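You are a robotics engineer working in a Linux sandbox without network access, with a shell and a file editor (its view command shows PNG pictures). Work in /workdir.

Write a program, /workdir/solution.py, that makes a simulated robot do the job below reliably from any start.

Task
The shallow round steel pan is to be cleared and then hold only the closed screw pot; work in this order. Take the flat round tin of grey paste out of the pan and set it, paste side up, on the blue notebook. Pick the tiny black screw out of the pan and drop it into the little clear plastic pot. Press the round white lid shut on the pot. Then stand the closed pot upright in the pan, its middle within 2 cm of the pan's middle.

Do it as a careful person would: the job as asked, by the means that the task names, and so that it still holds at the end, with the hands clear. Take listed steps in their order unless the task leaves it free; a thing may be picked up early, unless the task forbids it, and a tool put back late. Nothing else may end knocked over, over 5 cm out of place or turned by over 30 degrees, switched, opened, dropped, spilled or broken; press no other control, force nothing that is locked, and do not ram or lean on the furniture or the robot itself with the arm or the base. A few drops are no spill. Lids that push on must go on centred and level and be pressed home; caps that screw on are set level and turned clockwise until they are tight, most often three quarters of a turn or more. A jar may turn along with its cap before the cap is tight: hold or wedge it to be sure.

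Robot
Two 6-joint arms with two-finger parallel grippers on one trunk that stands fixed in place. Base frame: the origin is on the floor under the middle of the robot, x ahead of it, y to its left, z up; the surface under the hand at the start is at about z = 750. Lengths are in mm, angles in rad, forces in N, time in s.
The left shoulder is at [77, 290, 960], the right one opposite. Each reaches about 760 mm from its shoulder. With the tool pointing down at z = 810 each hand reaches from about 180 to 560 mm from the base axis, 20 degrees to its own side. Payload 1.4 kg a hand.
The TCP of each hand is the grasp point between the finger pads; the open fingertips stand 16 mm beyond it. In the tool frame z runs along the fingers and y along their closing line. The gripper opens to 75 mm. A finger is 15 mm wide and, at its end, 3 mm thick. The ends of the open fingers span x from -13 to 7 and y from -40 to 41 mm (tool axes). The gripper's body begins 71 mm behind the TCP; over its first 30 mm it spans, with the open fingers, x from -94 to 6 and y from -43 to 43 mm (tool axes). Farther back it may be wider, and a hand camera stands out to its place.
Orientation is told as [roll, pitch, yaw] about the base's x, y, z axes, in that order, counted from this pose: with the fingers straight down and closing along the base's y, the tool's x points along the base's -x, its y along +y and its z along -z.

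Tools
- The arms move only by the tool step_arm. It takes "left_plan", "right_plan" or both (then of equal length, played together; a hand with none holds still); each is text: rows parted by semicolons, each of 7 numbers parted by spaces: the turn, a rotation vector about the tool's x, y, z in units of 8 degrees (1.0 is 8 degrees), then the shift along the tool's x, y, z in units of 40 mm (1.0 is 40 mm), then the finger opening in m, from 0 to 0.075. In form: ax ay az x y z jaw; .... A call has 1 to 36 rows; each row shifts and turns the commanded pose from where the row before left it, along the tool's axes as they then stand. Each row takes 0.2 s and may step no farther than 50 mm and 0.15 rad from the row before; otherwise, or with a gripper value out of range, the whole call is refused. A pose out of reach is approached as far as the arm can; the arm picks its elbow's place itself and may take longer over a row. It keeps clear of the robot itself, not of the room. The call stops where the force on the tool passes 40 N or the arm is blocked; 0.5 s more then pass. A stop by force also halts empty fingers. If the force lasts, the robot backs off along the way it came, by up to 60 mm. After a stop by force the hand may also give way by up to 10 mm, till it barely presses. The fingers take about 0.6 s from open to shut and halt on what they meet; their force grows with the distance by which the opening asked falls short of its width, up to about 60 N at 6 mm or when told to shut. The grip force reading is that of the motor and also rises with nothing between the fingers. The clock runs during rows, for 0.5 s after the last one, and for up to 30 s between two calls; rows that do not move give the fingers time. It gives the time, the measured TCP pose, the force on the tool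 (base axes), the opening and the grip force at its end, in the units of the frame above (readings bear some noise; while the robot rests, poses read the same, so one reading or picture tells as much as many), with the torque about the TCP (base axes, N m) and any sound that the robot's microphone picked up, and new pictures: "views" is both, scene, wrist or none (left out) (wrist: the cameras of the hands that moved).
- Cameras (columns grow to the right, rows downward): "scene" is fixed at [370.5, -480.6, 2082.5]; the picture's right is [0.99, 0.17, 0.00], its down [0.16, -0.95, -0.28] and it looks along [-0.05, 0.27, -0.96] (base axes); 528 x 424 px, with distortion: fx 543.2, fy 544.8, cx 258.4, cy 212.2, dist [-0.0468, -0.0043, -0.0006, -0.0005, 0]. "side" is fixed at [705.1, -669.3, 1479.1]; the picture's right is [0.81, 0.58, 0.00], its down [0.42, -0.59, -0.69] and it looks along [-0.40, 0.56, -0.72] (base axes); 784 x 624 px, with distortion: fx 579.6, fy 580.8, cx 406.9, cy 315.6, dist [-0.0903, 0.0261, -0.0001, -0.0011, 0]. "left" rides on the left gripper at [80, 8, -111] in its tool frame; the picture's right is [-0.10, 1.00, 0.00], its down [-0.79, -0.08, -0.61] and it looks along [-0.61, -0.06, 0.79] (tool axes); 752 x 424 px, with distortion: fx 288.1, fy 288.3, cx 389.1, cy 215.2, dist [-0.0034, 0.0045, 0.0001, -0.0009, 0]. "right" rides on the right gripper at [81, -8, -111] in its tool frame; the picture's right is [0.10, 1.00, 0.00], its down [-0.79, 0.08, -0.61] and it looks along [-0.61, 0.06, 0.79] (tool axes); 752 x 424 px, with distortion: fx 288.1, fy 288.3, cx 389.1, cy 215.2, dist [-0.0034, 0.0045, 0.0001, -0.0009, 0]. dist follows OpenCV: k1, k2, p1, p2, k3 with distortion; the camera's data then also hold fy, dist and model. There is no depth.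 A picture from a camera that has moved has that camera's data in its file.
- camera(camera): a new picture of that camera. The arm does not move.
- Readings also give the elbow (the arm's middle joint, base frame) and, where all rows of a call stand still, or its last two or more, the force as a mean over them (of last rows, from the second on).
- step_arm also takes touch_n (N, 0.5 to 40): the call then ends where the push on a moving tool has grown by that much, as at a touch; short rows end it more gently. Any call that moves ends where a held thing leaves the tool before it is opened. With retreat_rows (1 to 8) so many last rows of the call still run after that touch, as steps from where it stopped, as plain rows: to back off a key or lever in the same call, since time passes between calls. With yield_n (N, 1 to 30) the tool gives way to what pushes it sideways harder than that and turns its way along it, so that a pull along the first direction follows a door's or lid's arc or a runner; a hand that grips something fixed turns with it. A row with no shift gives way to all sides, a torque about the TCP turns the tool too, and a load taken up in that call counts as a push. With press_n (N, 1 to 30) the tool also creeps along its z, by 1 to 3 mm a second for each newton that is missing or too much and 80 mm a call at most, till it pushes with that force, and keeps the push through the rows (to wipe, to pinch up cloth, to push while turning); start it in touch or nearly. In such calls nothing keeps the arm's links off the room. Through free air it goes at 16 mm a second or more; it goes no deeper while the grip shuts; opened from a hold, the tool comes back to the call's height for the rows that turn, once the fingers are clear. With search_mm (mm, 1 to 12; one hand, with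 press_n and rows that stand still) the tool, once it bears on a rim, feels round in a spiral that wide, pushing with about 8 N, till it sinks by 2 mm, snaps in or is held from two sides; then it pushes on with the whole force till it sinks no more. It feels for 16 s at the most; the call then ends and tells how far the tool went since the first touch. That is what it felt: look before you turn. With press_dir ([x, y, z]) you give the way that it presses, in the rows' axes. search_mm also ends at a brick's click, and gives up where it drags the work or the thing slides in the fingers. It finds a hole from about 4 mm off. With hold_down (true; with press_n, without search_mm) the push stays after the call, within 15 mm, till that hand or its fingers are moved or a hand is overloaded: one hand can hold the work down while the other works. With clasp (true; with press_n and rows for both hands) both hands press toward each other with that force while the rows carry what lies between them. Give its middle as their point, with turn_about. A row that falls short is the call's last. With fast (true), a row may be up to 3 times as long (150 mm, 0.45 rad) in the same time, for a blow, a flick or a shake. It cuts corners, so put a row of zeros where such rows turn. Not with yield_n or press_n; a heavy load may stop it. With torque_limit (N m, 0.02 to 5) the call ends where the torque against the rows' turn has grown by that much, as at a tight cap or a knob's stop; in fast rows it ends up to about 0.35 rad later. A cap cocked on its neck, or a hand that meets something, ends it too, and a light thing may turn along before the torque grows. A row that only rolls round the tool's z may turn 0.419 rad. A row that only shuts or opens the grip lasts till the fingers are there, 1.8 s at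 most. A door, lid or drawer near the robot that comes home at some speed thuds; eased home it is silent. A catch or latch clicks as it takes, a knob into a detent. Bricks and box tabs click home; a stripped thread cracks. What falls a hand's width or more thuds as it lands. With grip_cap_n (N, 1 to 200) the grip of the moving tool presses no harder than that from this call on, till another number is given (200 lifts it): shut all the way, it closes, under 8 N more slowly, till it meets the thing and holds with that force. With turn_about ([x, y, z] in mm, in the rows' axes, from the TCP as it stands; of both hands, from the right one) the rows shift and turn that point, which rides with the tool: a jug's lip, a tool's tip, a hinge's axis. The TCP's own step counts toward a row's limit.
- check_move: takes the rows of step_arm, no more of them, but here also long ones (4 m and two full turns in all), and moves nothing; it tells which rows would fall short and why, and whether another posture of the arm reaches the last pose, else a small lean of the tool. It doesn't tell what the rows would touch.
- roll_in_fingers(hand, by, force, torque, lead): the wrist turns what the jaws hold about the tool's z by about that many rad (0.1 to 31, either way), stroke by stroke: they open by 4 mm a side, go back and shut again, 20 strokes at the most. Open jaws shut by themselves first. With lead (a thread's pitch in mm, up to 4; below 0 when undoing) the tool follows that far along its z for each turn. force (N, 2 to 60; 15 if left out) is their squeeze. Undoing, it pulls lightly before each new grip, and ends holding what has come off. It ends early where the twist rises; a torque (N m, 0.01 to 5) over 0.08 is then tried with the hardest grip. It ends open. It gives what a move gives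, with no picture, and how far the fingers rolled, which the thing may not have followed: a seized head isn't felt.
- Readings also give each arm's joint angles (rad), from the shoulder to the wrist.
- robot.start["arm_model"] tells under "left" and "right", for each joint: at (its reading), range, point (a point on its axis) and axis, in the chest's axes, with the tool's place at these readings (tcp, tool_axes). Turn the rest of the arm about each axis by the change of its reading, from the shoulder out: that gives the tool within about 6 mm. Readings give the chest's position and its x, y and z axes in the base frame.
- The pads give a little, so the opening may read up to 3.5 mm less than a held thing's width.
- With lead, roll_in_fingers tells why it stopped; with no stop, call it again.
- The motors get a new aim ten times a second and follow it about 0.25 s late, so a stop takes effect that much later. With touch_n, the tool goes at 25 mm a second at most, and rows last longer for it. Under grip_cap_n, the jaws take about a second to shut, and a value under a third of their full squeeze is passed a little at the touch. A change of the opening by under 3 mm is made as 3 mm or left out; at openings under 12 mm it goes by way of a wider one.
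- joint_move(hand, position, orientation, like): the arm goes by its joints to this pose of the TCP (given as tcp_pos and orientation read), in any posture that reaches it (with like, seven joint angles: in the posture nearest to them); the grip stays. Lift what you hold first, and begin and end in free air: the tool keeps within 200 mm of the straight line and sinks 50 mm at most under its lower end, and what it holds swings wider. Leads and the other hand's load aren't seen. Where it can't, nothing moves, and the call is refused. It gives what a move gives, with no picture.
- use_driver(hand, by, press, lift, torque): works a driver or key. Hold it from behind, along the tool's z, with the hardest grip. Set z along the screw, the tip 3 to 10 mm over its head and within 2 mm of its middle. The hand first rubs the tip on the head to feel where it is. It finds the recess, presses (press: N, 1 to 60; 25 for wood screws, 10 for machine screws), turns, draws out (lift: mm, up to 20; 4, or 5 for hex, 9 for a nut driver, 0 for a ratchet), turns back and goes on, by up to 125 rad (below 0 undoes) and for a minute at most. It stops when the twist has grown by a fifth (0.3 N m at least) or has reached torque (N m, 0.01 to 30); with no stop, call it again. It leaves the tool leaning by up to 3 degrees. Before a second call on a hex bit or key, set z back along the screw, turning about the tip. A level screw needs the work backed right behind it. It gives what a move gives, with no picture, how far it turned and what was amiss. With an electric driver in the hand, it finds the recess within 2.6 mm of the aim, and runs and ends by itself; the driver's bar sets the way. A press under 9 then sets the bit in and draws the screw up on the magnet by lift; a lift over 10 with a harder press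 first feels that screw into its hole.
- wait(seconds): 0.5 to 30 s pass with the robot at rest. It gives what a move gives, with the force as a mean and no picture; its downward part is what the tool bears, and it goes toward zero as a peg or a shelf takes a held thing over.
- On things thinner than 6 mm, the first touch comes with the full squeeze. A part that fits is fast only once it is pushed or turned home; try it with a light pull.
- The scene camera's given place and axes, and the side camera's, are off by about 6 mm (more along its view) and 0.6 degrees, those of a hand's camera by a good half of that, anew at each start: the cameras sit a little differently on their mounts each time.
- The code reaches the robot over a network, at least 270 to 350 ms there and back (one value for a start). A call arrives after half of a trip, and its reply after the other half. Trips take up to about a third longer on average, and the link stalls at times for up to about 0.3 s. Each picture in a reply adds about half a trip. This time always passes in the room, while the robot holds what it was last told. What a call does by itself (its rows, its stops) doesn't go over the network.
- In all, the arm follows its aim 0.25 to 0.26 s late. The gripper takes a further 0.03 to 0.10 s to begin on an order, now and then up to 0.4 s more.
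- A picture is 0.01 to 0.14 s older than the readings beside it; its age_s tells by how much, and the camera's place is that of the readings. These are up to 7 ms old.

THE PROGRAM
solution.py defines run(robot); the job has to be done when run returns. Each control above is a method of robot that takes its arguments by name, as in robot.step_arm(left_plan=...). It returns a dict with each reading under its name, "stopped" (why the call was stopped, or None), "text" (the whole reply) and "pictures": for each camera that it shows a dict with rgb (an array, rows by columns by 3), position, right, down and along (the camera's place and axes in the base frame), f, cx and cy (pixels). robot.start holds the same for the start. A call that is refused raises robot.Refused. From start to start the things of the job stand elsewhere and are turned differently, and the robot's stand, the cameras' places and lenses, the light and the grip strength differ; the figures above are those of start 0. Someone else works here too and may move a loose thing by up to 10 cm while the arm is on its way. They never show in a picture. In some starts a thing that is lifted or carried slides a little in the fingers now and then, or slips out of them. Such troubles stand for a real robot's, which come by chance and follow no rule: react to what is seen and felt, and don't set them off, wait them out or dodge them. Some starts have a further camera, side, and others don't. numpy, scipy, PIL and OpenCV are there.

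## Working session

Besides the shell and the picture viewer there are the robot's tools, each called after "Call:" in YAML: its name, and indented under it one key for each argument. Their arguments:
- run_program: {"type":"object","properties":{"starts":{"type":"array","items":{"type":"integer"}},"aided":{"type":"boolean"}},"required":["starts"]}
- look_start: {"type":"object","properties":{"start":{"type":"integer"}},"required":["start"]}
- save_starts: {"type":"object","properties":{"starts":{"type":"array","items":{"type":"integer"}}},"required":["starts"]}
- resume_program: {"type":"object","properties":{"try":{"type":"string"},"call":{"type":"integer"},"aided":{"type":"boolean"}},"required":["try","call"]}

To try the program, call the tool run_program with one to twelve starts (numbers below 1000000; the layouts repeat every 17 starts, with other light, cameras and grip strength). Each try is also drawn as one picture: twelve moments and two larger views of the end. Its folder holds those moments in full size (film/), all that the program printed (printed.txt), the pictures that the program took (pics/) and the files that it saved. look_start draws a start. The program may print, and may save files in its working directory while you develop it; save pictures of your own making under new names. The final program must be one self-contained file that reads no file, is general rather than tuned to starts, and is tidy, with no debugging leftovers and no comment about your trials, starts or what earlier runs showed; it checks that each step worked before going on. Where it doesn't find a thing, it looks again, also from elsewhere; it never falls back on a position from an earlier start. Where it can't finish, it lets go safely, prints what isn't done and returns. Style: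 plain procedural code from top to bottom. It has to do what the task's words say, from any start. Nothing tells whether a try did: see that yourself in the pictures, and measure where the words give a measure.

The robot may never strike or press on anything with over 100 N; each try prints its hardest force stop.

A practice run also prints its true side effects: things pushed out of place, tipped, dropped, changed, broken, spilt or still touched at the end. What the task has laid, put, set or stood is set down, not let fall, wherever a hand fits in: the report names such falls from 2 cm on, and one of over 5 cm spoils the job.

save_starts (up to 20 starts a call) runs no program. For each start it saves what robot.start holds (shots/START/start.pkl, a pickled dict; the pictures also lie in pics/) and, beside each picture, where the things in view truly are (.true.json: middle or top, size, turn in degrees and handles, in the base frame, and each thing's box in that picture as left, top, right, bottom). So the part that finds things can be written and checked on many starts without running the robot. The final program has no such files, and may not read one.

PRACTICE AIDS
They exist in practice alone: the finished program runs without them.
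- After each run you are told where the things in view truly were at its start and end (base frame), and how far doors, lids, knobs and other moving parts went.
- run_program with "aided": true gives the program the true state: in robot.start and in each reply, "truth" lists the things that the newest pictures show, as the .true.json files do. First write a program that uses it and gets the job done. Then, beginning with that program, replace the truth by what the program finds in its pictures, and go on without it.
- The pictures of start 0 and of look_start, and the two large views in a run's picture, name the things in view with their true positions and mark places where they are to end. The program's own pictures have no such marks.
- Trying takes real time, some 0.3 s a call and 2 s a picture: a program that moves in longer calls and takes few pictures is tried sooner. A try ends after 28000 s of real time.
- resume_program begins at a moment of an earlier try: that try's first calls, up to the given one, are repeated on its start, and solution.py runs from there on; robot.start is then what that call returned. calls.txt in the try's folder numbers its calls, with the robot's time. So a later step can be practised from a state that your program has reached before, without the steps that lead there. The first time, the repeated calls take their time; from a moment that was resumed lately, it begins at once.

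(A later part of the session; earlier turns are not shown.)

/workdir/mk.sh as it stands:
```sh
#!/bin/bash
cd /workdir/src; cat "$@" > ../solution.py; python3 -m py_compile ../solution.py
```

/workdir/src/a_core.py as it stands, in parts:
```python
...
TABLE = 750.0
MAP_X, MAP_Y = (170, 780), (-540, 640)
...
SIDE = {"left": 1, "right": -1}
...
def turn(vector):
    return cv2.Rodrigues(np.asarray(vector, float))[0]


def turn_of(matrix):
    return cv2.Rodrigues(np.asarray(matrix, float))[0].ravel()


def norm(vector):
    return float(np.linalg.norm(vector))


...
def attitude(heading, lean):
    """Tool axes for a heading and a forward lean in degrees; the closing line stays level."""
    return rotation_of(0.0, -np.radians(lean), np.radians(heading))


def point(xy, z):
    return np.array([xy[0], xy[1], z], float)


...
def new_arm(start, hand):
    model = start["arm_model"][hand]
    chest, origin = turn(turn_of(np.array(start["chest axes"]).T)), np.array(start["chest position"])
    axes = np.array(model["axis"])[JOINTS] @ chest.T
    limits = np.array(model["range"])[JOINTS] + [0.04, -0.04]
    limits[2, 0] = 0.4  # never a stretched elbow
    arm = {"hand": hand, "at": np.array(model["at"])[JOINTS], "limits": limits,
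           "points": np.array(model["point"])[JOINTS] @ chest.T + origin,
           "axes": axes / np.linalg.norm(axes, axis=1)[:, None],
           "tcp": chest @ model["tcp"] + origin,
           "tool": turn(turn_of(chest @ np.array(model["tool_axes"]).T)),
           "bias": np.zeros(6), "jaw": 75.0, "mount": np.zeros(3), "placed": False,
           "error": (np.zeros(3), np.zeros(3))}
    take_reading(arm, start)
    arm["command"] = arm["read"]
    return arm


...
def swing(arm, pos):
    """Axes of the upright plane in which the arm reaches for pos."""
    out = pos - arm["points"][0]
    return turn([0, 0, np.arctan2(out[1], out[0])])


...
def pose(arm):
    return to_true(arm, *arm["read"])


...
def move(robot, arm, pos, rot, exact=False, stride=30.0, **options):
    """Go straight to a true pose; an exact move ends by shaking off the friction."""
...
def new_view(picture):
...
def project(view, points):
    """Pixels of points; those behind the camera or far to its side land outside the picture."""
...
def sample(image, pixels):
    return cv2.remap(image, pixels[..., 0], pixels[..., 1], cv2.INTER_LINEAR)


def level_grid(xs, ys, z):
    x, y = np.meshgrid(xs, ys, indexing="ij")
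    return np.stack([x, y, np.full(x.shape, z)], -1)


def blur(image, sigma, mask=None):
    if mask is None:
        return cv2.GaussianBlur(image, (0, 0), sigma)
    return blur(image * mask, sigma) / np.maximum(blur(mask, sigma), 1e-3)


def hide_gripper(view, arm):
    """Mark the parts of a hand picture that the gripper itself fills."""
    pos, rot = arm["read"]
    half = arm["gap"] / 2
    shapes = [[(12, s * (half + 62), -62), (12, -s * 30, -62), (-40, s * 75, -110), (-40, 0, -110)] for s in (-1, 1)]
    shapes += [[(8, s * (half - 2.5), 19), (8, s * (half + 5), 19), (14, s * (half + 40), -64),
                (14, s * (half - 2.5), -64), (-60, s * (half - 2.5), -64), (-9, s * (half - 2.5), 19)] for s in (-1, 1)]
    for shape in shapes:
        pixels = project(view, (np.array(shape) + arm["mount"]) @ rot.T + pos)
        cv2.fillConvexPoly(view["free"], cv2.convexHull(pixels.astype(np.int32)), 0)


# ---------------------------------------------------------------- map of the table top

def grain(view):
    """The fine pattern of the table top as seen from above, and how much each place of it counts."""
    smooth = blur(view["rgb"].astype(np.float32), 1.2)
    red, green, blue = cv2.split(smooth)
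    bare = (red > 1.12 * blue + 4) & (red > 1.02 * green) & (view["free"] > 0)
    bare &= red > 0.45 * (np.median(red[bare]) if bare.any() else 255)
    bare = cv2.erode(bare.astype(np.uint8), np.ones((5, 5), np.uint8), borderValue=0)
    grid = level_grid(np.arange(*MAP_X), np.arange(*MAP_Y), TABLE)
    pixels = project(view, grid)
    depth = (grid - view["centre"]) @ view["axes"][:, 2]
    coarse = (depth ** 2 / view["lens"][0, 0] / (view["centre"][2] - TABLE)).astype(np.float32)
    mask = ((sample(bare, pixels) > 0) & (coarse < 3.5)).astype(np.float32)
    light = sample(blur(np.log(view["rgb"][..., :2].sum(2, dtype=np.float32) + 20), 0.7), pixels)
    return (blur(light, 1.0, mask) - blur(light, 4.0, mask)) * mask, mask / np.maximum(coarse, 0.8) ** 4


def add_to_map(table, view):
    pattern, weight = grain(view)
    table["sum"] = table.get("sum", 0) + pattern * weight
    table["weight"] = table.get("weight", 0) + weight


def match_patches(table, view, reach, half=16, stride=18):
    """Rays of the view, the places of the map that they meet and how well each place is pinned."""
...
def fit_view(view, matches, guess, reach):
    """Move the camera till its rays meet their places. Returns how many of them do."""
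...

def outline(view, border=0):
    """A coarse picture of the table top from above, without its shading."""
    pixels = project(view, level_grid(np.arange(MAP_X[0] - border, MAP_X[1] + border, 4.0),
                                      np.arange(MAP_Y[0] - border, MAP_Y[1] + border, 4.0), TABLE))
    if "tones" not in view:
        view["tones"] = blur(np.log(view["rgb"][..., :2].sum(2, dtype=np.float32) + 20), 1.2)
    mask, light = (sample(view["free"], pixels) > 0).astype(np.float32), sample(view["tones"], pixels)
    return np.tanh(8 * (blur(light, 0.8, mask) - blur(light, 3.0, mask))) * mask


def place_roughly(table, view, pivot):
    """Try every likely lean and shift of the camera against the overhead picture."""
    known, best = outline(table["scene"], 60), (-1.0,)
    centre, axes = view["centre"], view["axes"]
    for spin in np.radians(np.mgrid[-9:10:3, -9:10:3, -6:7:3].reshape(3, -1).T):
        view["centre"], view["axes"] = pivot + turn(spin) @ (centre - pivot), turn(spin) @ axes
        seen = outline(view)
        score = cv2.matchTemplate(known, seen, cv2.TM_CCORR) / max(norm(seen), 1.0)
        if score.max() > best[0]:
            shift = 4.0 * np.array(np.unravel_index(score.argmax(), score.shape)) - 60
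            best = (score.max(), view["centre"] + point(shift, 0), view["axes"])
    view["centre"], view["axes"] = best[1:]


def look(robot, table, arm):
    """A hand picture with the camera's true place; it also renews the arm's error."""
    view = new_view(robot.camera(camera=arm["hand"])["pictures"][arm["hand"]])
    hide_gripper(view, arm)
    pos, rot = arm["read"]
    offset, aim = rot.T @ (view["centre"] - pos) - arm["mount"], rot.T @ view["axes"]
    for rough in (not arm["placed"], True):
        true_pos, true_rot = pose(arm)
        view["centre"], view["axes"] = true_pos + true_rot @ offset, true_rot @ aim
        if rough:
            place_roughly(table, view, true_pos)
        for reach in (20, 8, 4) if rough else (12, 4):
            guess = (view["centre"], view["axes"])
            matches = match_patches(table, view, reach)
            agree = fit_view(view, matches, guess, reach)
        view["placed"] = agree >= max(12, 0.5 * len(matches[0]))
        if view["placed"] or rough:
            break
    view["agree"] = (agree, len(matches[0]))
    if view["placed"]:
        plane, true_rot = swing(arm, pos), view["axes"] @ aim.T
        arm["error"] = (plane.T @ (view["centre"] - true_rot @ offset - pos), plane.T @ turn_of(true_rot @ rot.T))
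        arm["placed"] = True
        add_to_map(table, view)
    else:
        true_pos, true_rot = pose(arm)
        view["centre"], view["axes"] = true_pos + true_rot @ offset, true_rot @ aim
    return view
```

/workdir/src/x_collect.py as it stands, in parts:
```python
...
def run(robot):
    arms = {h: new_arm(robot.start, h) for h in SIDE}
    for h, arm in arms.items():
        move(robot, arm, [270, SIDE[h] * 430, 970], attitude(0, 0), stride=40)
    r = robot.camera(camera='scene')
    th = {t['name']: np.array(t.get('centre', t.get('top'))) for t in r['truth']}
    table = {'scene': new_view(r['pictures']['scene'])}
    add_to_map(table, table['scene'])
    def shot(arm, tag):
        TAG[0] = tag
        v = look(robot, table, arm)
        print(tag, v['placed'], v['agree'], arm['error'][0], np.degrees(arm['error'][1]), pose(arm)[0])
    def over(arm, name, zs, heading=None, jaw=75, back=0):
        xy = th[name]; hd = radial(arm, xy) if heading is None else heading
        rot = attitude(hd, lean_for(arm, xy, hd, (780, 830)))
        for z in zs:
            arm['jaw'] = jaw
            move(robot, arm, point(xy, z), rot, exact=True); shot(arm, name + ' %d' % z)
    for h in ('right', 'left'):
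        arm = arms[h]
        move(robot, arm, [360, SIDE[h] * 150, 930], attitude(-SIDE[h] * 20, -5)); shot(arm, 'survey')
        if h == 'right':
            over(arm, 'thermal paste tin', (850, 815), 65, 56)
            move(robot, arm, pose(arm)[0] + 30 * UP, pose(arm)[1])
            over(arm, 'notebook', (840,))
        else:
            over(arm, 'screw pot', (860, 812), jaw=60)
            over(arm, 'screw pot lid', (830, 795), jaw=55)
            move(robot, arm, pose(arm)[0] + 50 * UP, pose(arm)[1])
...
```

```bash
cd /workdir; python3 - <<'E'
s=open('src/a_core.py').read()
a=s.index('def hide_gripper'); b=s.index('def add_to_map')
s=s[:a]+'''def hide_gripper(view, arm):
    """Mark the parts of a hand picture that the gripper itself fills."""
    pos, rot = arm["read"]
    finger = np.array([(9, -2, 19), (9, 5, 19), (-8, -2, 18), (12, 25, -45), (12, 28, -70), (12, 9, -92),
                       (12, -2, -92), (-60, -2, -55)]) + [0, arm["gap"] / 2, 0]
    body = np.array([(x, y, z) for y in (-38, 38) for x, z in ((18, -69), (22, -105))])
    for shape in (finger, finger * [1, -1, 1], body):
        pixels = project(view, (shape + arm["mount"]) @ rot.T + pos)
        cv2.fillConvexPoly(view["free"], cv2.convexHull(pixels.astype(np.int32)), 0)


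# ---------------------------------------------------------------- map of the table top

def read_table(view):
    """Add to a view which of its pixels show bare wood or cloth, and their brightness."""
    red, green, blue = cv2.split(blur(view["rgb"].astype(np.float32), 1.2))
    bare = (red > 1.12 * blue + 4) & (red > 1.02 * green) & (view["free"] > 0)
    bare &= red > 0.45 * (np.median(red[bare]) if bare.any() else 255)
    view["bare"] = cv2.erode(bare.astype(np.uint8), np.ones((5, 5), np.uint8), borderValue=0)
    view["light"] = blur(np.log(view["rgb"][..., :2].sum(2, dtype=np.float32) + 20), 0.7)


def grain(view, cell=1.0, border=0):
    """The pattern of the table top as seen from above, and how much each place of it counts."""
    grid = level_grid(*(np.arange(low - border, high + border, cell) for low, high in (MAP_X, MAP_Y)), TABLE)
    pixels = project(view, grid)
    depth = (grid - view["centre"]) @ view["axes"][:, 2]
    coarse = (depth ** 2 / view["lens"][0, 0] / (view["centre"][2] - TABLE)).astype(np.float32)
    mask = ((sample(view["bare"], pixels) > 0) & (coarse < 3.5)).astype(np.float32)
    light = sample(view["light"], pixels)
    return (blur(light, 1.0, mask) - blur(light, 4.0, mask)) * mask, mask / np.maximum(coarse, 0.8) ** 4


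'''+s[b:]
a=s.index('def outline'); b=s.index('def look')
s=s[:a]+'''def place_roughly(table, view, pivot):
    """Try every likely lean and shift of the camera against the overhead picture."""
    known, best = np.tanh(12 * grain(table["scene"], 4.0, 40)[0]), (-1.0,)
    centre, axes = view["centre"], view["axes"]
    for spin in np.radians(np.mgrid[-9:10:3, -9:10:3, -6:7:3].reshape(3, -1).T):
        view["centre"], view["axes"] = pivot + turn(spin) @ (centre - pivot), turn(spin) @ axes
        seen = np.tanh(12 * grain(view, 4.0)[0])
        score = cv2.matchTemplate(known, seen, cv2.TM_CCORR) / max(norm(seen), 1.0)
        if score.max() > best[0]:
            shift = 4.0 * np.array(np.unravel_index(score.argmax(), score.shape)) - 40
            best = (score.max(), view["centre"] + point(shift, 0), view["axes"])
    view["centre"], view["axes"] = best[1:]


def look(robot, table, arm):
    """A hand picture with the camera's true place; it also renews the arm's error."""
    view = new_view(robot.camera(camera=arm["hand"])["pictures"][arm["hand"]])
    offset, aim = arm["camera"]
    rot = view["axes"] @ aim.T
    pos = view["centre"] - rot @ offset
    arm["read"], offset = (pos, rot), offset - arm["mount"]
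    hide_gripper(view, arm)
    read_table(view)
    true_pos, true_rot = pose(arm)
    expected = (true_pos + true_rot @ offset, true_rot @ aim)
    for rough in (False, True) if arm["placed"] else (True,):
        view["centre"], view["axes"] = expected
        if rough:
            place_roughly(table, view, true_pos)
        for reach in (20, 8, 4) if rough else (12, 4):
            matches = match_patches(table, view, reach)
            agree = fit_view(view, matches, (view["centre"], view["axes"]), reach)
        view["placed"] = agree >= max(35, 0.6 * len(matches[0]))
        view["agree"] = (agree, len(matches[0]))
        if view["placed"]:
            plane, true_rot = swing(arm, pos), view["axes"] @ aim.T
            arm["error"] = (plane.T @ (view["centre"] - true_rot @ offset - pos), plane.T @ turn_of(true_rot @ rot.T))
            arm["placed"] = True
            add_to_map(table, view)
            return view
    view["centre"], view["axes"] = expected
    return view
'''
s=s.replace('''    arm["command"] = arm["read"]
    return arm
''','''    pos, rot = arm["command"] = arm["read"]
    view = new_view(start["pictures"][hand])
    arm["camera"] = (rot.T @ (view["centre"] - pos), rot.T @ view["axes"])
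    return arm
''')
open('src/a_core.py','w').write(s)
s=open('src/x_collect.py').read()
s=s.replace("for t in r['truth']}","for t in robot.start['truth']+r['truth']}\n    th['steel parts dish']=th['parts dish']")
s=s.replace("    add_to_map(table, table['scene'])","    read_table(table['scene']); add_to_map(table, table['scene'])")
s=s.replace("        move(robot, arm, [360, SIDE[h] * 150, 930], attitude(-SIDE[h] * 20, -5)); shot(arm, 'survey')","""        arm['jaw']=0
        move(robot, arm, [420, SIDE[h] * 160, 920], attitude(-SIDE[h] * 15, -8)); shot(arm, 'survey')
        arm['jaw']=75
        move(robot, arm, [330, SIDE[h] * 150, 900], attitude(-SIDE[h] * 15, -12)); shot(arm, 'survey2')""")
open('src/x_collect.py','w').write(s)
E
./mk.sh a_core.py x_collect.py harness.py
```

```text
(no output)
```

Call:
run_program:
  starts: [5,19,20,21,23,24]
  aided: true

```text
start 5: the program ran to its end; ended at 91 s after 35 calls; force stops 0; side effects: none; picture: runs/006_start5/film.png
truly, at the start (base frame, mm): thermal paste tin middle [500.0, 53.0, 766.0], turned 90.0 degrees; notebook middle [460.0, -205.0, 756.0], turned 78.0 degrees; screw pot middle [466.0, 297.0, 761.0], turned 84.0 degrees; parts dish top [500.0, 70.0, 760.0], turned 90.0 degrees; screw pot lid middle [420.0, 190.0, 754.0], turned 90.0 degrees; steel parts dish middle [500.0, 70.0, 766.0], turned 90.0 degrees
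truly, at the end (base frame, mm): thermal paste tin middle [500.0, 53.0, 766.0], turned 90.0 degrees; notebook middle [460.0, -205.0, 756.0], turned 78.0 degrees; cover screw middle [500.0, 88.0, 762.0], turned 90.0 degrees; screw pot middle [376.0, 331.0, 761.0], turned 85.0 degrees; parts dish top [500.0, 70.0, 760.0], turned 90.0 degrees; screw pot lid middle [420.0, 190.0, 754.0], turned 90.0 degrees
truly, parts that move: test button slides from 0 (shut) to 2 (open) mm: -0 at the start, -0 to -0 on the way, -0 at the end; erase button slides from 0 (shut) to 2 (open) mm: -0 at the start, -0 to -0 on the way, -0 at the end
survey True (215, 286) [ 2.5 -3.  -3.2] [ 0.3  2.9 -0.7] [ 425.2 -161.8  919.6]
survey2 True (193, 225) [ 1.9 -5.5 -2.9] [ 0.2  2.9 -0.8] [ 331.7 -152.6  897.5]
thermal paste tin 850 True (79, 93) [ -5.7  -8.3 -14.7] [ 0.   3.9 -0. ] [495.   46.5 837.3]
thermal paste tin 815 True (106, 119) [ -5.2  -9.6 -14.7] [-0.   3.9 -0.1] [501.3  52.  815.1]
notebook 840 True (160, 175) [ 1.1 -2.1 -5.5] [ 0.5  3.2 -0.5] [ 464.8 -195.1  849.8]
survey True (294, 338) [-8.3  7.9  4.1] [-0.4  6.1 -1.2] [428.8 167.  921.4]
survey2 True (237, 256) [-3.4 15.   4.9] [-0.8  5.9 -0.8] [339.9 155.  897.9]
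screw pot 860 True (205, 236) [-4.3  3.4 -0.1] [-0.4  6.3 -0.9] [464.3 285.4 855. ]
screw pot 812 True (182, 206) [-4.1  1.9  0.1] [-0.4  6.3 -1. ] [465.4 296.2 811.9]
screw pot lid 830 True (240, 252) [-4.2 10.  -0.1] [-0.3  6.3 -1.1] [422.9 197.9 830.2]
screw pot lid 795 True (178, 198) [-4.3 10.8  0. ] [-0.3  6.3 -1. ] [420.5 190.3 795.2]
s 850 True (197, 218) [-22.    2.9  -1.9] [-0.3  7.  -1.6] [481.8  89.2 849.9]
s 812 True (159, 175) [-27.6  -0.7  -2.7] [-0.3  7.2 -1.8] [492.3  87.7 808.5]
cpu 9

start 19: the program ran to its end; ended at 86 s after 35 calls; force stops 0; side effects: none; picture: runs/006_start19/film.png
truly, at the start (base frame, mm): thermal paste tin middle [400.0, 3.0, 766.0], turned 90.0 degrees; notebook middle [303.0, -222.0, 756.0], turned 74.0 degrees; screw pot middle [352.0, 205.0, 761.0], turned 57.0 degrees; parts dish top [400.0, 20.0, 760.0], turned 90.0 degrees; screw pot lid middle [320.0, 140.0, 754.0], turned 90.0 degrees; steel parts dish middle [400.0, 20.0, 766.0], turned 90.0 degrees; paste spreader middle [560.0, -83.0, 754.0], turned 94.0 degrees; laptop charging plug middle [635.0, 239.0, 755.0], turned -180.0 degrees; cleaning cloth middle [565.0, -342.0, 751.0], its own corners [[645.0, -381.0, 751.0], [643.0, -381.0, 752.0], [485.0, -377.0, 752.0], [486.0, -378.0, 751.0]], 54% lying open
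truly, at the end (base frame, mm): thermal paste tin middle [400.0, 3.0, 766.0], turned 90.0 degrees; notebook middle [303.0, -222.0, 756.0], turned 74.0 degrees; cover screw middle [400.0, 38.0, 762.0], turned 90.0 degrees; screw pot middle [352.0, 205.0, 761.0], turned 57.0 degrees; parts dish top [400.0, 20.0, 760.0], turned 90.0 degrees; cleaning cloth middle [565.0, -342.0, 751.0], its own corners [[645.0, -381.0, 751.0], [643.0, -381.0, 752.0], [485.0, -377.0, 752.0], [486.0, -378.0, 751.0]], 54% lying open; screw pot lid middle [320.0, 140.0, 754.0], turned 90.0 degrees; drive tester middle [575.0, 625.0, 768.0], turned 90.0 degrees; charger lead middle [621.0, 448.0, 753.0]
truly, parts that move: test button slides from 0 (shut) to 2 (open) mm: -0 at the start, -0 to -0 on the way, -0 at the end; erase button slides from 0 (shut) to 2 (open) mm: -0 at the start, -0 to -0 on the way, -0 at the end
survey True (234, 318) [ -5.2 -11.6   0.8] [-1.4 -0.1 -0.5] [ 418.4 -175.6  925. ]
survey2 True (261, 322) [ -7.6 -10.7  -1.1] [-1.7 -0.1 -0.4] [ 328.3 -152.2  894.3]
thermal paste tin 850 True (124, 138) [-11.1  -7.1  -1.7] [-1.7  0.4 -0.5] [394.7   1.9 849.9]
thermal paste tin 815 True (143, 155) [-11.5  -7.5  -1.8] [-1.7  0.4 -0.4] [401.1   1.8 814.2]
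notebook 840 True (159, 179) [ -7.8 -11.1   1.4] [-1.2  0.1 -0.5] [ 307.1 -225.3  843.4]
survey True (286, 458) [ -1.1 -10.5   6.7] [ 1.8  0.6 -0.8] [415.7 153.  930.6]
survey2 True (261, 331) [-0.4 -9.1  6.4] [ 1.9  0.6 -0.9] [331.6 151.3 898. ]
screw pot 860 True (259, 306) [-4.7 -9.8  6.2] [ 1.8  0.7 -0.7] [346.9 206.  858.1]
screw pot 812 True (201, 231) [ -4.6 -10.4   6. ] [ 1.8  0.8 -0.8] [352.9 204.1 812.2]
screw pot lid 830 True (239, 278) [-2.3 -8.6  5.4] [ 2.   0.7 -0.8] [321.2 142.  828.1]
screw pot lid 795 True (203, 235) [-2.1 -8.4  5.7] [ 2.   0.7 -0.8] [319.7 139.4 795.2]
s 850 True (197, 225) [-1.2 -8.5  4.4] [ 2.   0.9 -0.7] [401.5  39.2 851.2]
s 812 True (150, 176) [-1.2 -8.7  4.2] [ 2.1  1.  -0.7] [401.4  37.3 811.3]
cpu 7

start 20: the program ran to its end; ended at 89 s after 35 calls; force stops 0; side effects: none; picture: runs/006_start20/film.png
truly, at the start (base frame, mm): thermal paste tin middle [400.0, 3.0, 766.0], turned 90.0 degrees; notebook middle [337.0, -263.0, 756.0], turned -104.0 degrees; screw pot middle [485.0, 252.0, 761.0], turned 25.0 degrees; parts dish top [400.0, 20.0, 760.0], turned 90.0 degrees; screw pot lid middle [320.0, 140.0, 754.0], turned 90.0 degrees; steel parts dish middle [400.0, 20.0, 766.0], turned 90.0 degrees; laptop charging plug middle [635.0, 239.0, 755.0], turned -180.0 degrees; paste spreader middle [560.0, -83.0, 754.0], turned 94.0 degrees; charger lead middle [621.0, 448.0, 753.0]
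truly, at the end (base frame, mm): thermal paste tin middle [400.0, 3.0, 766.0], turned 90.0 degrees; notebook middle [337.0, -263.0, 756.0], turned -104.0 degrees; cover screw middle [400.0, 38.0, 762.0], turned 90.0 degrees; screw pot middle [485.0, 252.0, 761.0], turned 25.0 degrees; parts dish top [400.0, 20.0, 760.0], turned 90.0 degrees; screw pot lid middle [320.0, 140.0, 754.0], turned 90.0 degrees; cleaning cloth middle [565.0, -342.0, 751.0], its own corners [[645.0, -381.0, 751.0], [643.0, -381.0, 752.0], [485.0, -377.0, 752.0], [486.0, -378.0, 751.0]], 54% lying open; test button middle [590.0, 562.0, 785.0], slid to -0.0 (shut 0.0, open 2.0); charger lead middle [621.0, 448.0, 753.0]; erase button middle [614.0, 562.0, 785.0], slid to -0.0 (shut 0.0, open 2.0); drive tester middle [575.0, 625.0, 768.0], turned 90.0 degrees; laptop charging plug middle [635.0, 239.0, 755.0], turned -180.0 degrees
truly, parts that move: test button slides from 0 (shut) to 2 (open) mm: -0 at the start, -0 to -0 on the way, -0 at the end; erase button slides from 0 (shut) to 2 (open) mm: -0 at the start, -0 to -0 on the way, -0 at the end
survey True (204, 291) [15.8 -5.8  3.7] [-2.8 -0.6  0.9] [ 436.6 -160.8  925.5]
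survey2 True (240, 310) [14.7 -9.1  1.9] [-2.8 -0.3  1.1] [ 332.6 -154.9  895.3]
thermal paste tin 850 True (156, 173) [ 13.  -10.2   2.6] [-3.   0.   0.7] [398.8   2.4 847. ]
thermal paste tin 815 True (165, 177) [ 12.9 -10.3   2.5] [-3.   0.   0.8] [401.    2.9 815.3]
notebook 840 True (143, 156) [13.4 -2.9  3.4] [-2.6 -0.1  0.8] [ 337.5 -256.1  842.4]
survey True (374, 441) [14.8 15.   7. ] [-0.2  2.8 -0.3] [440.  169.1 929.4]
survey2 True (283, 335) [11.3 19.5  6.9] [-0.1  2.8 -0.3] [332.4 156.8 897.7]
screw pot 860 True (69, 82) [14.9  8.5  5.3] [-0.5  3.  -0.4] [486.3 241.  859.6]
screw pot 812 True (172, 194) [15.4  7.7  4.6] [-0.5  3.1 -0.6] [484.4 251.7 809.6]
screw pot lid 830 True (236, 282) [ 6.9 21.2  4.4] [ 0.   3.2 -0.5] [320.5 155.5 829.2]
screw pot lid 795 True (189, 219) [ 5.6 22.   3.9] [ 0.1  3.3 -0.6] [320.2 140.9 794.6]
s 850 True (212, 228) [ 4.9 21.6  2.1] [ 0.2  3.5 -0.7] [399.   39.1 847.1]
s 812 True (160, 179) [ 4.3 22.9  2. ] [ 0.2  3.6 -0.6] [399.1  39.9 810.4]
cpu 8

start 21: the program ran to its end; ended at 89 s after 35 calls; force stops 0; side effects: none; picture: runs/006_start21/film.png
truly, at the start (base frame, mm): thermal paste tin middle [450.0, 3.0, 766.0], turned 90.0 degrees; notebook middle [430.0, -174.0, 757.0], turned 92.0 degrees; screw pot middle [529.0, 238.0, 761.0], turned 35.0 degrees; parts dish top [450.0, 20.0, 760.0], turned 90.0 degrees; screw pot lid middle [370.0, 140.0, 754.0], turned 90.0 degrees; steel parts dish middle [450.0, 20.0, 766.0], turned 90.0 degrees; paste spreader middle [610.0, -82.0, 754.0], turned 94.0 degrees; laptop charging plug middle [685.0, 239.0, 755.0], turned -180.0 degrees; cleaning cloth middle [615.0, -342.0, 751.0], its own corners [[695.0, -381.0, 751.0], [694.0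, -381.0, 752.0], [535.0, -377.0, 752.0], [536.0, -378.0, 751.0]], 54% lying open
truly, at the end (base frame, mm): thermal paste tin middle [450.0, 3.0, 766.0], turned 90.0 degrees; notebook middle [430.0, -174.0, 757.0], turned 92.0 degrees; cover screw middle [450.0, 38.0, 762.0], turned 90.0 degrees; screw pot middle [529.0, 238.0, 761.0], turned 35.0 degrees; parts dish top [450.0, 20.0, 760.0], turned 90.0 degrees; screw pot lid middle [370.0, 140.0, 754.0], turned 90.0 degrees; cleaning cloth middle [615.0, -342.0, 751.0], its own corners [[695.0, -381.0, 751.0], [694.0, -381.0, 752.0], [535.0, -377.0, 752.0], [536.0, -378.0, 751.0]], 54% lying open; test button middle [640.0, 562.0, 785.0], slid to -0.0 (shut 0.0, open 2.0); drive tester middle [625.0, 625.0, 768.0], turned 90.0 degrees
truly, parts that move: test button slides from 0 (shut) to 2 (open) mm: -0 at the start, -0 to -0 on the way, -0 at the end; erase button slides from 0 (shut) to 2 (open) mm: -0 at the start, -0 to -0 on the way, -0 at the end
survey True (233, 285) [-1.7 12.6 -4.3] [ 0.  -5.1 -3.4] [ 413.1 -149.5  916.2]
survey2 True (270, 309) [-1.7 14.9 -6.5] [-0.6 -5.3 -3.4] [ 331.5 -148.8  895.1]
thermal paste tin 850 True (144, 154) [ 7.2  6.3 -7.9] [ 0.9 -3.7 -3.5] [461.9  -0.1 844.4]
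thermal paste tin 815 True (149, 163) [ 0.  12.1 -1.8] [ 0.8 -4.1 -3.2] [441.3   4.6 824. ]
notebook 840 True (161, 179) [-5.7 12.5 -1.5] [ 0.4 -5.  -3.2] [ 424.  -174.9  840.9]
survey True (328, 378) [ 0.1  0.5 -0.2] [ 1.4 -1.3  3. ] [419.4 160.8 921.3]
survey2 True (322, 351) [-0.1  1.6 -1.5] [ 2.  -1.1  2.9] [331.2 152.7 894.4]
screw pot 860 True (240, 265) [-0.1 -1.7  1.1] [ 0.5 -0.8  2.9] [528.2 235.8 859.1]
screw pot 812 True (178, 206) [-0.2 -1.7  0.7] [ 0.4 -0.9  2.9] [528.5 238.6 811.7]
screw pot lid 830 True (262, 300) [-2.4  0.   1. ] [ 0.9 -1.   3.1] [367.7 141.6 830.8]
screw pot lid 795 True (197, 221) [-2.6 -0.   1.1] [ 1.  -1.   3.1] [369.7 140.8 795.4]
s 850 True (223, 246) [-3.6 -2.8 -0.5] [ 1.  -0.6  3. ] [446.8  36.  850.7]
s 812 True (174, 184) [-3.5 -3.3 -0.6] [ 1.1 -0.6  2.9] [448.3  38.2 808.1]
cpu 8

start 23: the program ran to its end; ended at 86 s after 35 calls; force stops 0; side effects: none; picture: runs/006_start23/film.png
truly, at the start (base frame, mm): thermal paste tin middle [500.0, 3.0, 766.0], turned 90.0 degrees; notebook middle [420.0, -182.0, 756.0], turned -102.0 degrees; screw pot middle [481.0, 178.0, 761.0], turned -119.0 degrees; parts dish top [500.0, 20.0, 760.0], turned 90.0 degrees; screw pot lid middle [420.0, 140.0, 754.0], turned 90.0 degrees; steel parts dish middle [500.0, 20.0, 766.0], turned 90.0 degrees; paste spreader middle [660.0, -82.0, 754.0], turned 94.0 degrees
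truly, at the end (base frame, mm): thermal paste tin middle [500.0, 3.0, 766.0], turned 90.0 degrees; notebook middle [420.0, -182.0, 756.0], turned -102.0 degrees; cover screw middle [500.0, 38.0, 762.0], turned 90.0 degrees; screw pot middle [481.0, 178.0, 761.0], turned -119.0 degrees; parts dish top [500.0, 20.0, 760.0], turned 90.0 degrees; screw pot lid middle [420.0, 140.0, 754.0], turned 90.0 degrees
truly, parts that move: test button slides from 0 (shut) to 2 (open) mm: -0 at the start, -0 to -0 on the way, -0 at the end
survey True (279, 327) [ 2.8 -6.1 -3.8] [-0.5 -0.6 -0.6] [ 423.5 -167.1  919.2]
survey2 True (264, 280) [ 1.1 -6.8 -4.6] [-0.7 -0.6 -0.6] [ 329.9 -154.   896.3]
thermal paste tin 850 True (143, 159) [ 1.4 -0.7 -3.6] [-0.6  0.2 -0.4] [495.4   6.6 847.8]
thermal paste tin 815 True (147, 155) [ 1.2 -1.2 -3.1] [-0.5  0.1 -0.4] [499.9   3.8 817.4]
notebook 840 True (206, 231) [ 2.3 -4.2 -2.8] [-0.3 -0.3 -0.4] [ 422.6 -183.4  840.6]
survey True (369, 409) [-2.6 -3.4 -3.4] [ 0.6 -2.6 -0.6] [417.2 161.  919.8]
survey2 True (269, 290) [-2.  -4.9 -4.5] [ 0.7 -2.7 -0.6] [330.3 150.1 897.3]
screw pot 860 True (256, 298) [-4.1 -3.5 -2.9] [ 0.5 -2.3 -0.8] [479.3 179.6 861.4]
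screw pot 812 True (201, 230) [-4.4 -2.7 -3.1] [ 0.5 -2.3 -0.7] [481.3 178.6 814.3]
screw pot lid 830 True (244, 264) [-2.7 -4.3 -2.9] [ 0.6 -2.3 -0.7] [419.3 138.5 828.1]
screw pot lid 795 True (194, 210) [-2.9 -4.3 -3. ] [ 0.6 -2.3 -0.7] [420.1 140.6 794.7]
s 850 True (155, 186) [-0.3 -2.8 -6.5] [ 0.8 -1.7 -0.6] [502.5  37.2 843.9]
s 812 True (146, 163) [-1.8 -4.1 -3.3] [ 1.  -2.  -0.7] [498.1  36.8 815. ]
cpu 7

start 24: the program ran to its end; ended at 86 s after 35 calls; force stops 0; side effects: none; picture: runs/006_start24/film.png
truly, at the start (base frame, mm): thermal paste tin middle [450.0, 53.0, 766.0], turned 90.0 degrees; notebook middle [333.0, -190.0, 756.0], turned -140.0 degrees; screw pot middle [442.0, 242.0, 761.0], turned -157.0 degrees; parts dish top [450.0, 70.0, 760.0], turned 90.0 degrees; screw pot lid middle [370.0, 190.0, 754.0], turned 90.0 degrees; steel parts dish middle [450.0, 70.0, 766.0], turned 90.0 degrees; paste spreader middle [610.0, -33.0, 754.0], turned 94.0 degrees; laptop charging plug middle [685.0, 289.0, 755.0], turned -180.0 degrees
truly, at the end (base frame, mm): thermal paste tin middle [450.0, 53.0, 766.0], turned 90.0 degrees; notebook middle [333.0, -190.0, 756.0], turned -140.0 degrees; cover screw middle [450.0, 88.0, 762.0], turned 90.0 degrees; screw pot middle [442.0, 242.0, 761.0], turned -157.0 degrees; parts dish top [450.0, 70.0, 760.0], turned 90.0 degrees; screw pot lid middle [370.0, 190.0, 754.0], turned 90.0 degrees; cleaning cloth middle [615.0, -292.0, 751.0], its own corners [[695.0, -331.0, 751.0], [693.0, -331.0, 752.0], [535.0, -327.0, 752.0], [536.0, -328.0, 751.0]], 54% lying open; steel parts dish middle [450.0, 70.0, 766.0], turned 90.0 degrees
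survey True (250, 346) [ 8.4 -5.2  3.8] [-1.7 -1.  -3.4] [ 431.1 -164.3  927.2]
survey2 True (159, 186) [ 9.5 -6.8  3.5] [-2.2 -0.6 -3.3] [ 332.  -151.8  897.1]
thermal paste tin 850 True (145, 165) [-0.5 -9.9  2.3] [-0.9  0.2 -3.5] [444.8  42.5 847.8]
thermal paste tin 815 True (154, 159) [-0.4 -9.6  2.4] [-0.7  0.1 -3.4] [450.6  53.5 816.8]
notebook 840 True (141, 155) [ 7.1 -5.8  4.9] [-1.2 -0.7 -3.5] [ 340.8 -183.3  841.6]
survey True (298, 385) [12.9  2.9  0. ] [1.5 1.6 4.7] [433.2 160.3 923.3]
survey2 True (234, 272) [11.9  7.7 -0.2] [1.9 1.7 4.5] [333.4 156.  896.7]
screw pot 860 True (297, 319) [12.  -1.4 -0.3] [0.6 2.1 4.8] [440.7 234.  859.8]
screw pot 812 True (196, 223) [12.  -2.3 -0.3] [0.6 2.  4.7] [440.  240.9 810. ]
screw pot lid 830 True (276, 316) [11.2  3.1 -0.2] [0.6 1.9 4.7] [371.1 195.1 831.6]
screw pot lid 795 True (204, 231) [11.7  2.2 -0. ] [0.7 1.8 4.7] [370.5 189.3 794.6]
s 850 True (229, 250) [ 9.2  3.8 -0.9] [0.8 2.1 4.7] [449.9  91.8 849.2]
s 812 True (194, 210) [ 9.2  5.1 -0.7] [0.7 2.1 4.8] [451.3  89.3 813.3]
cpu 7
```

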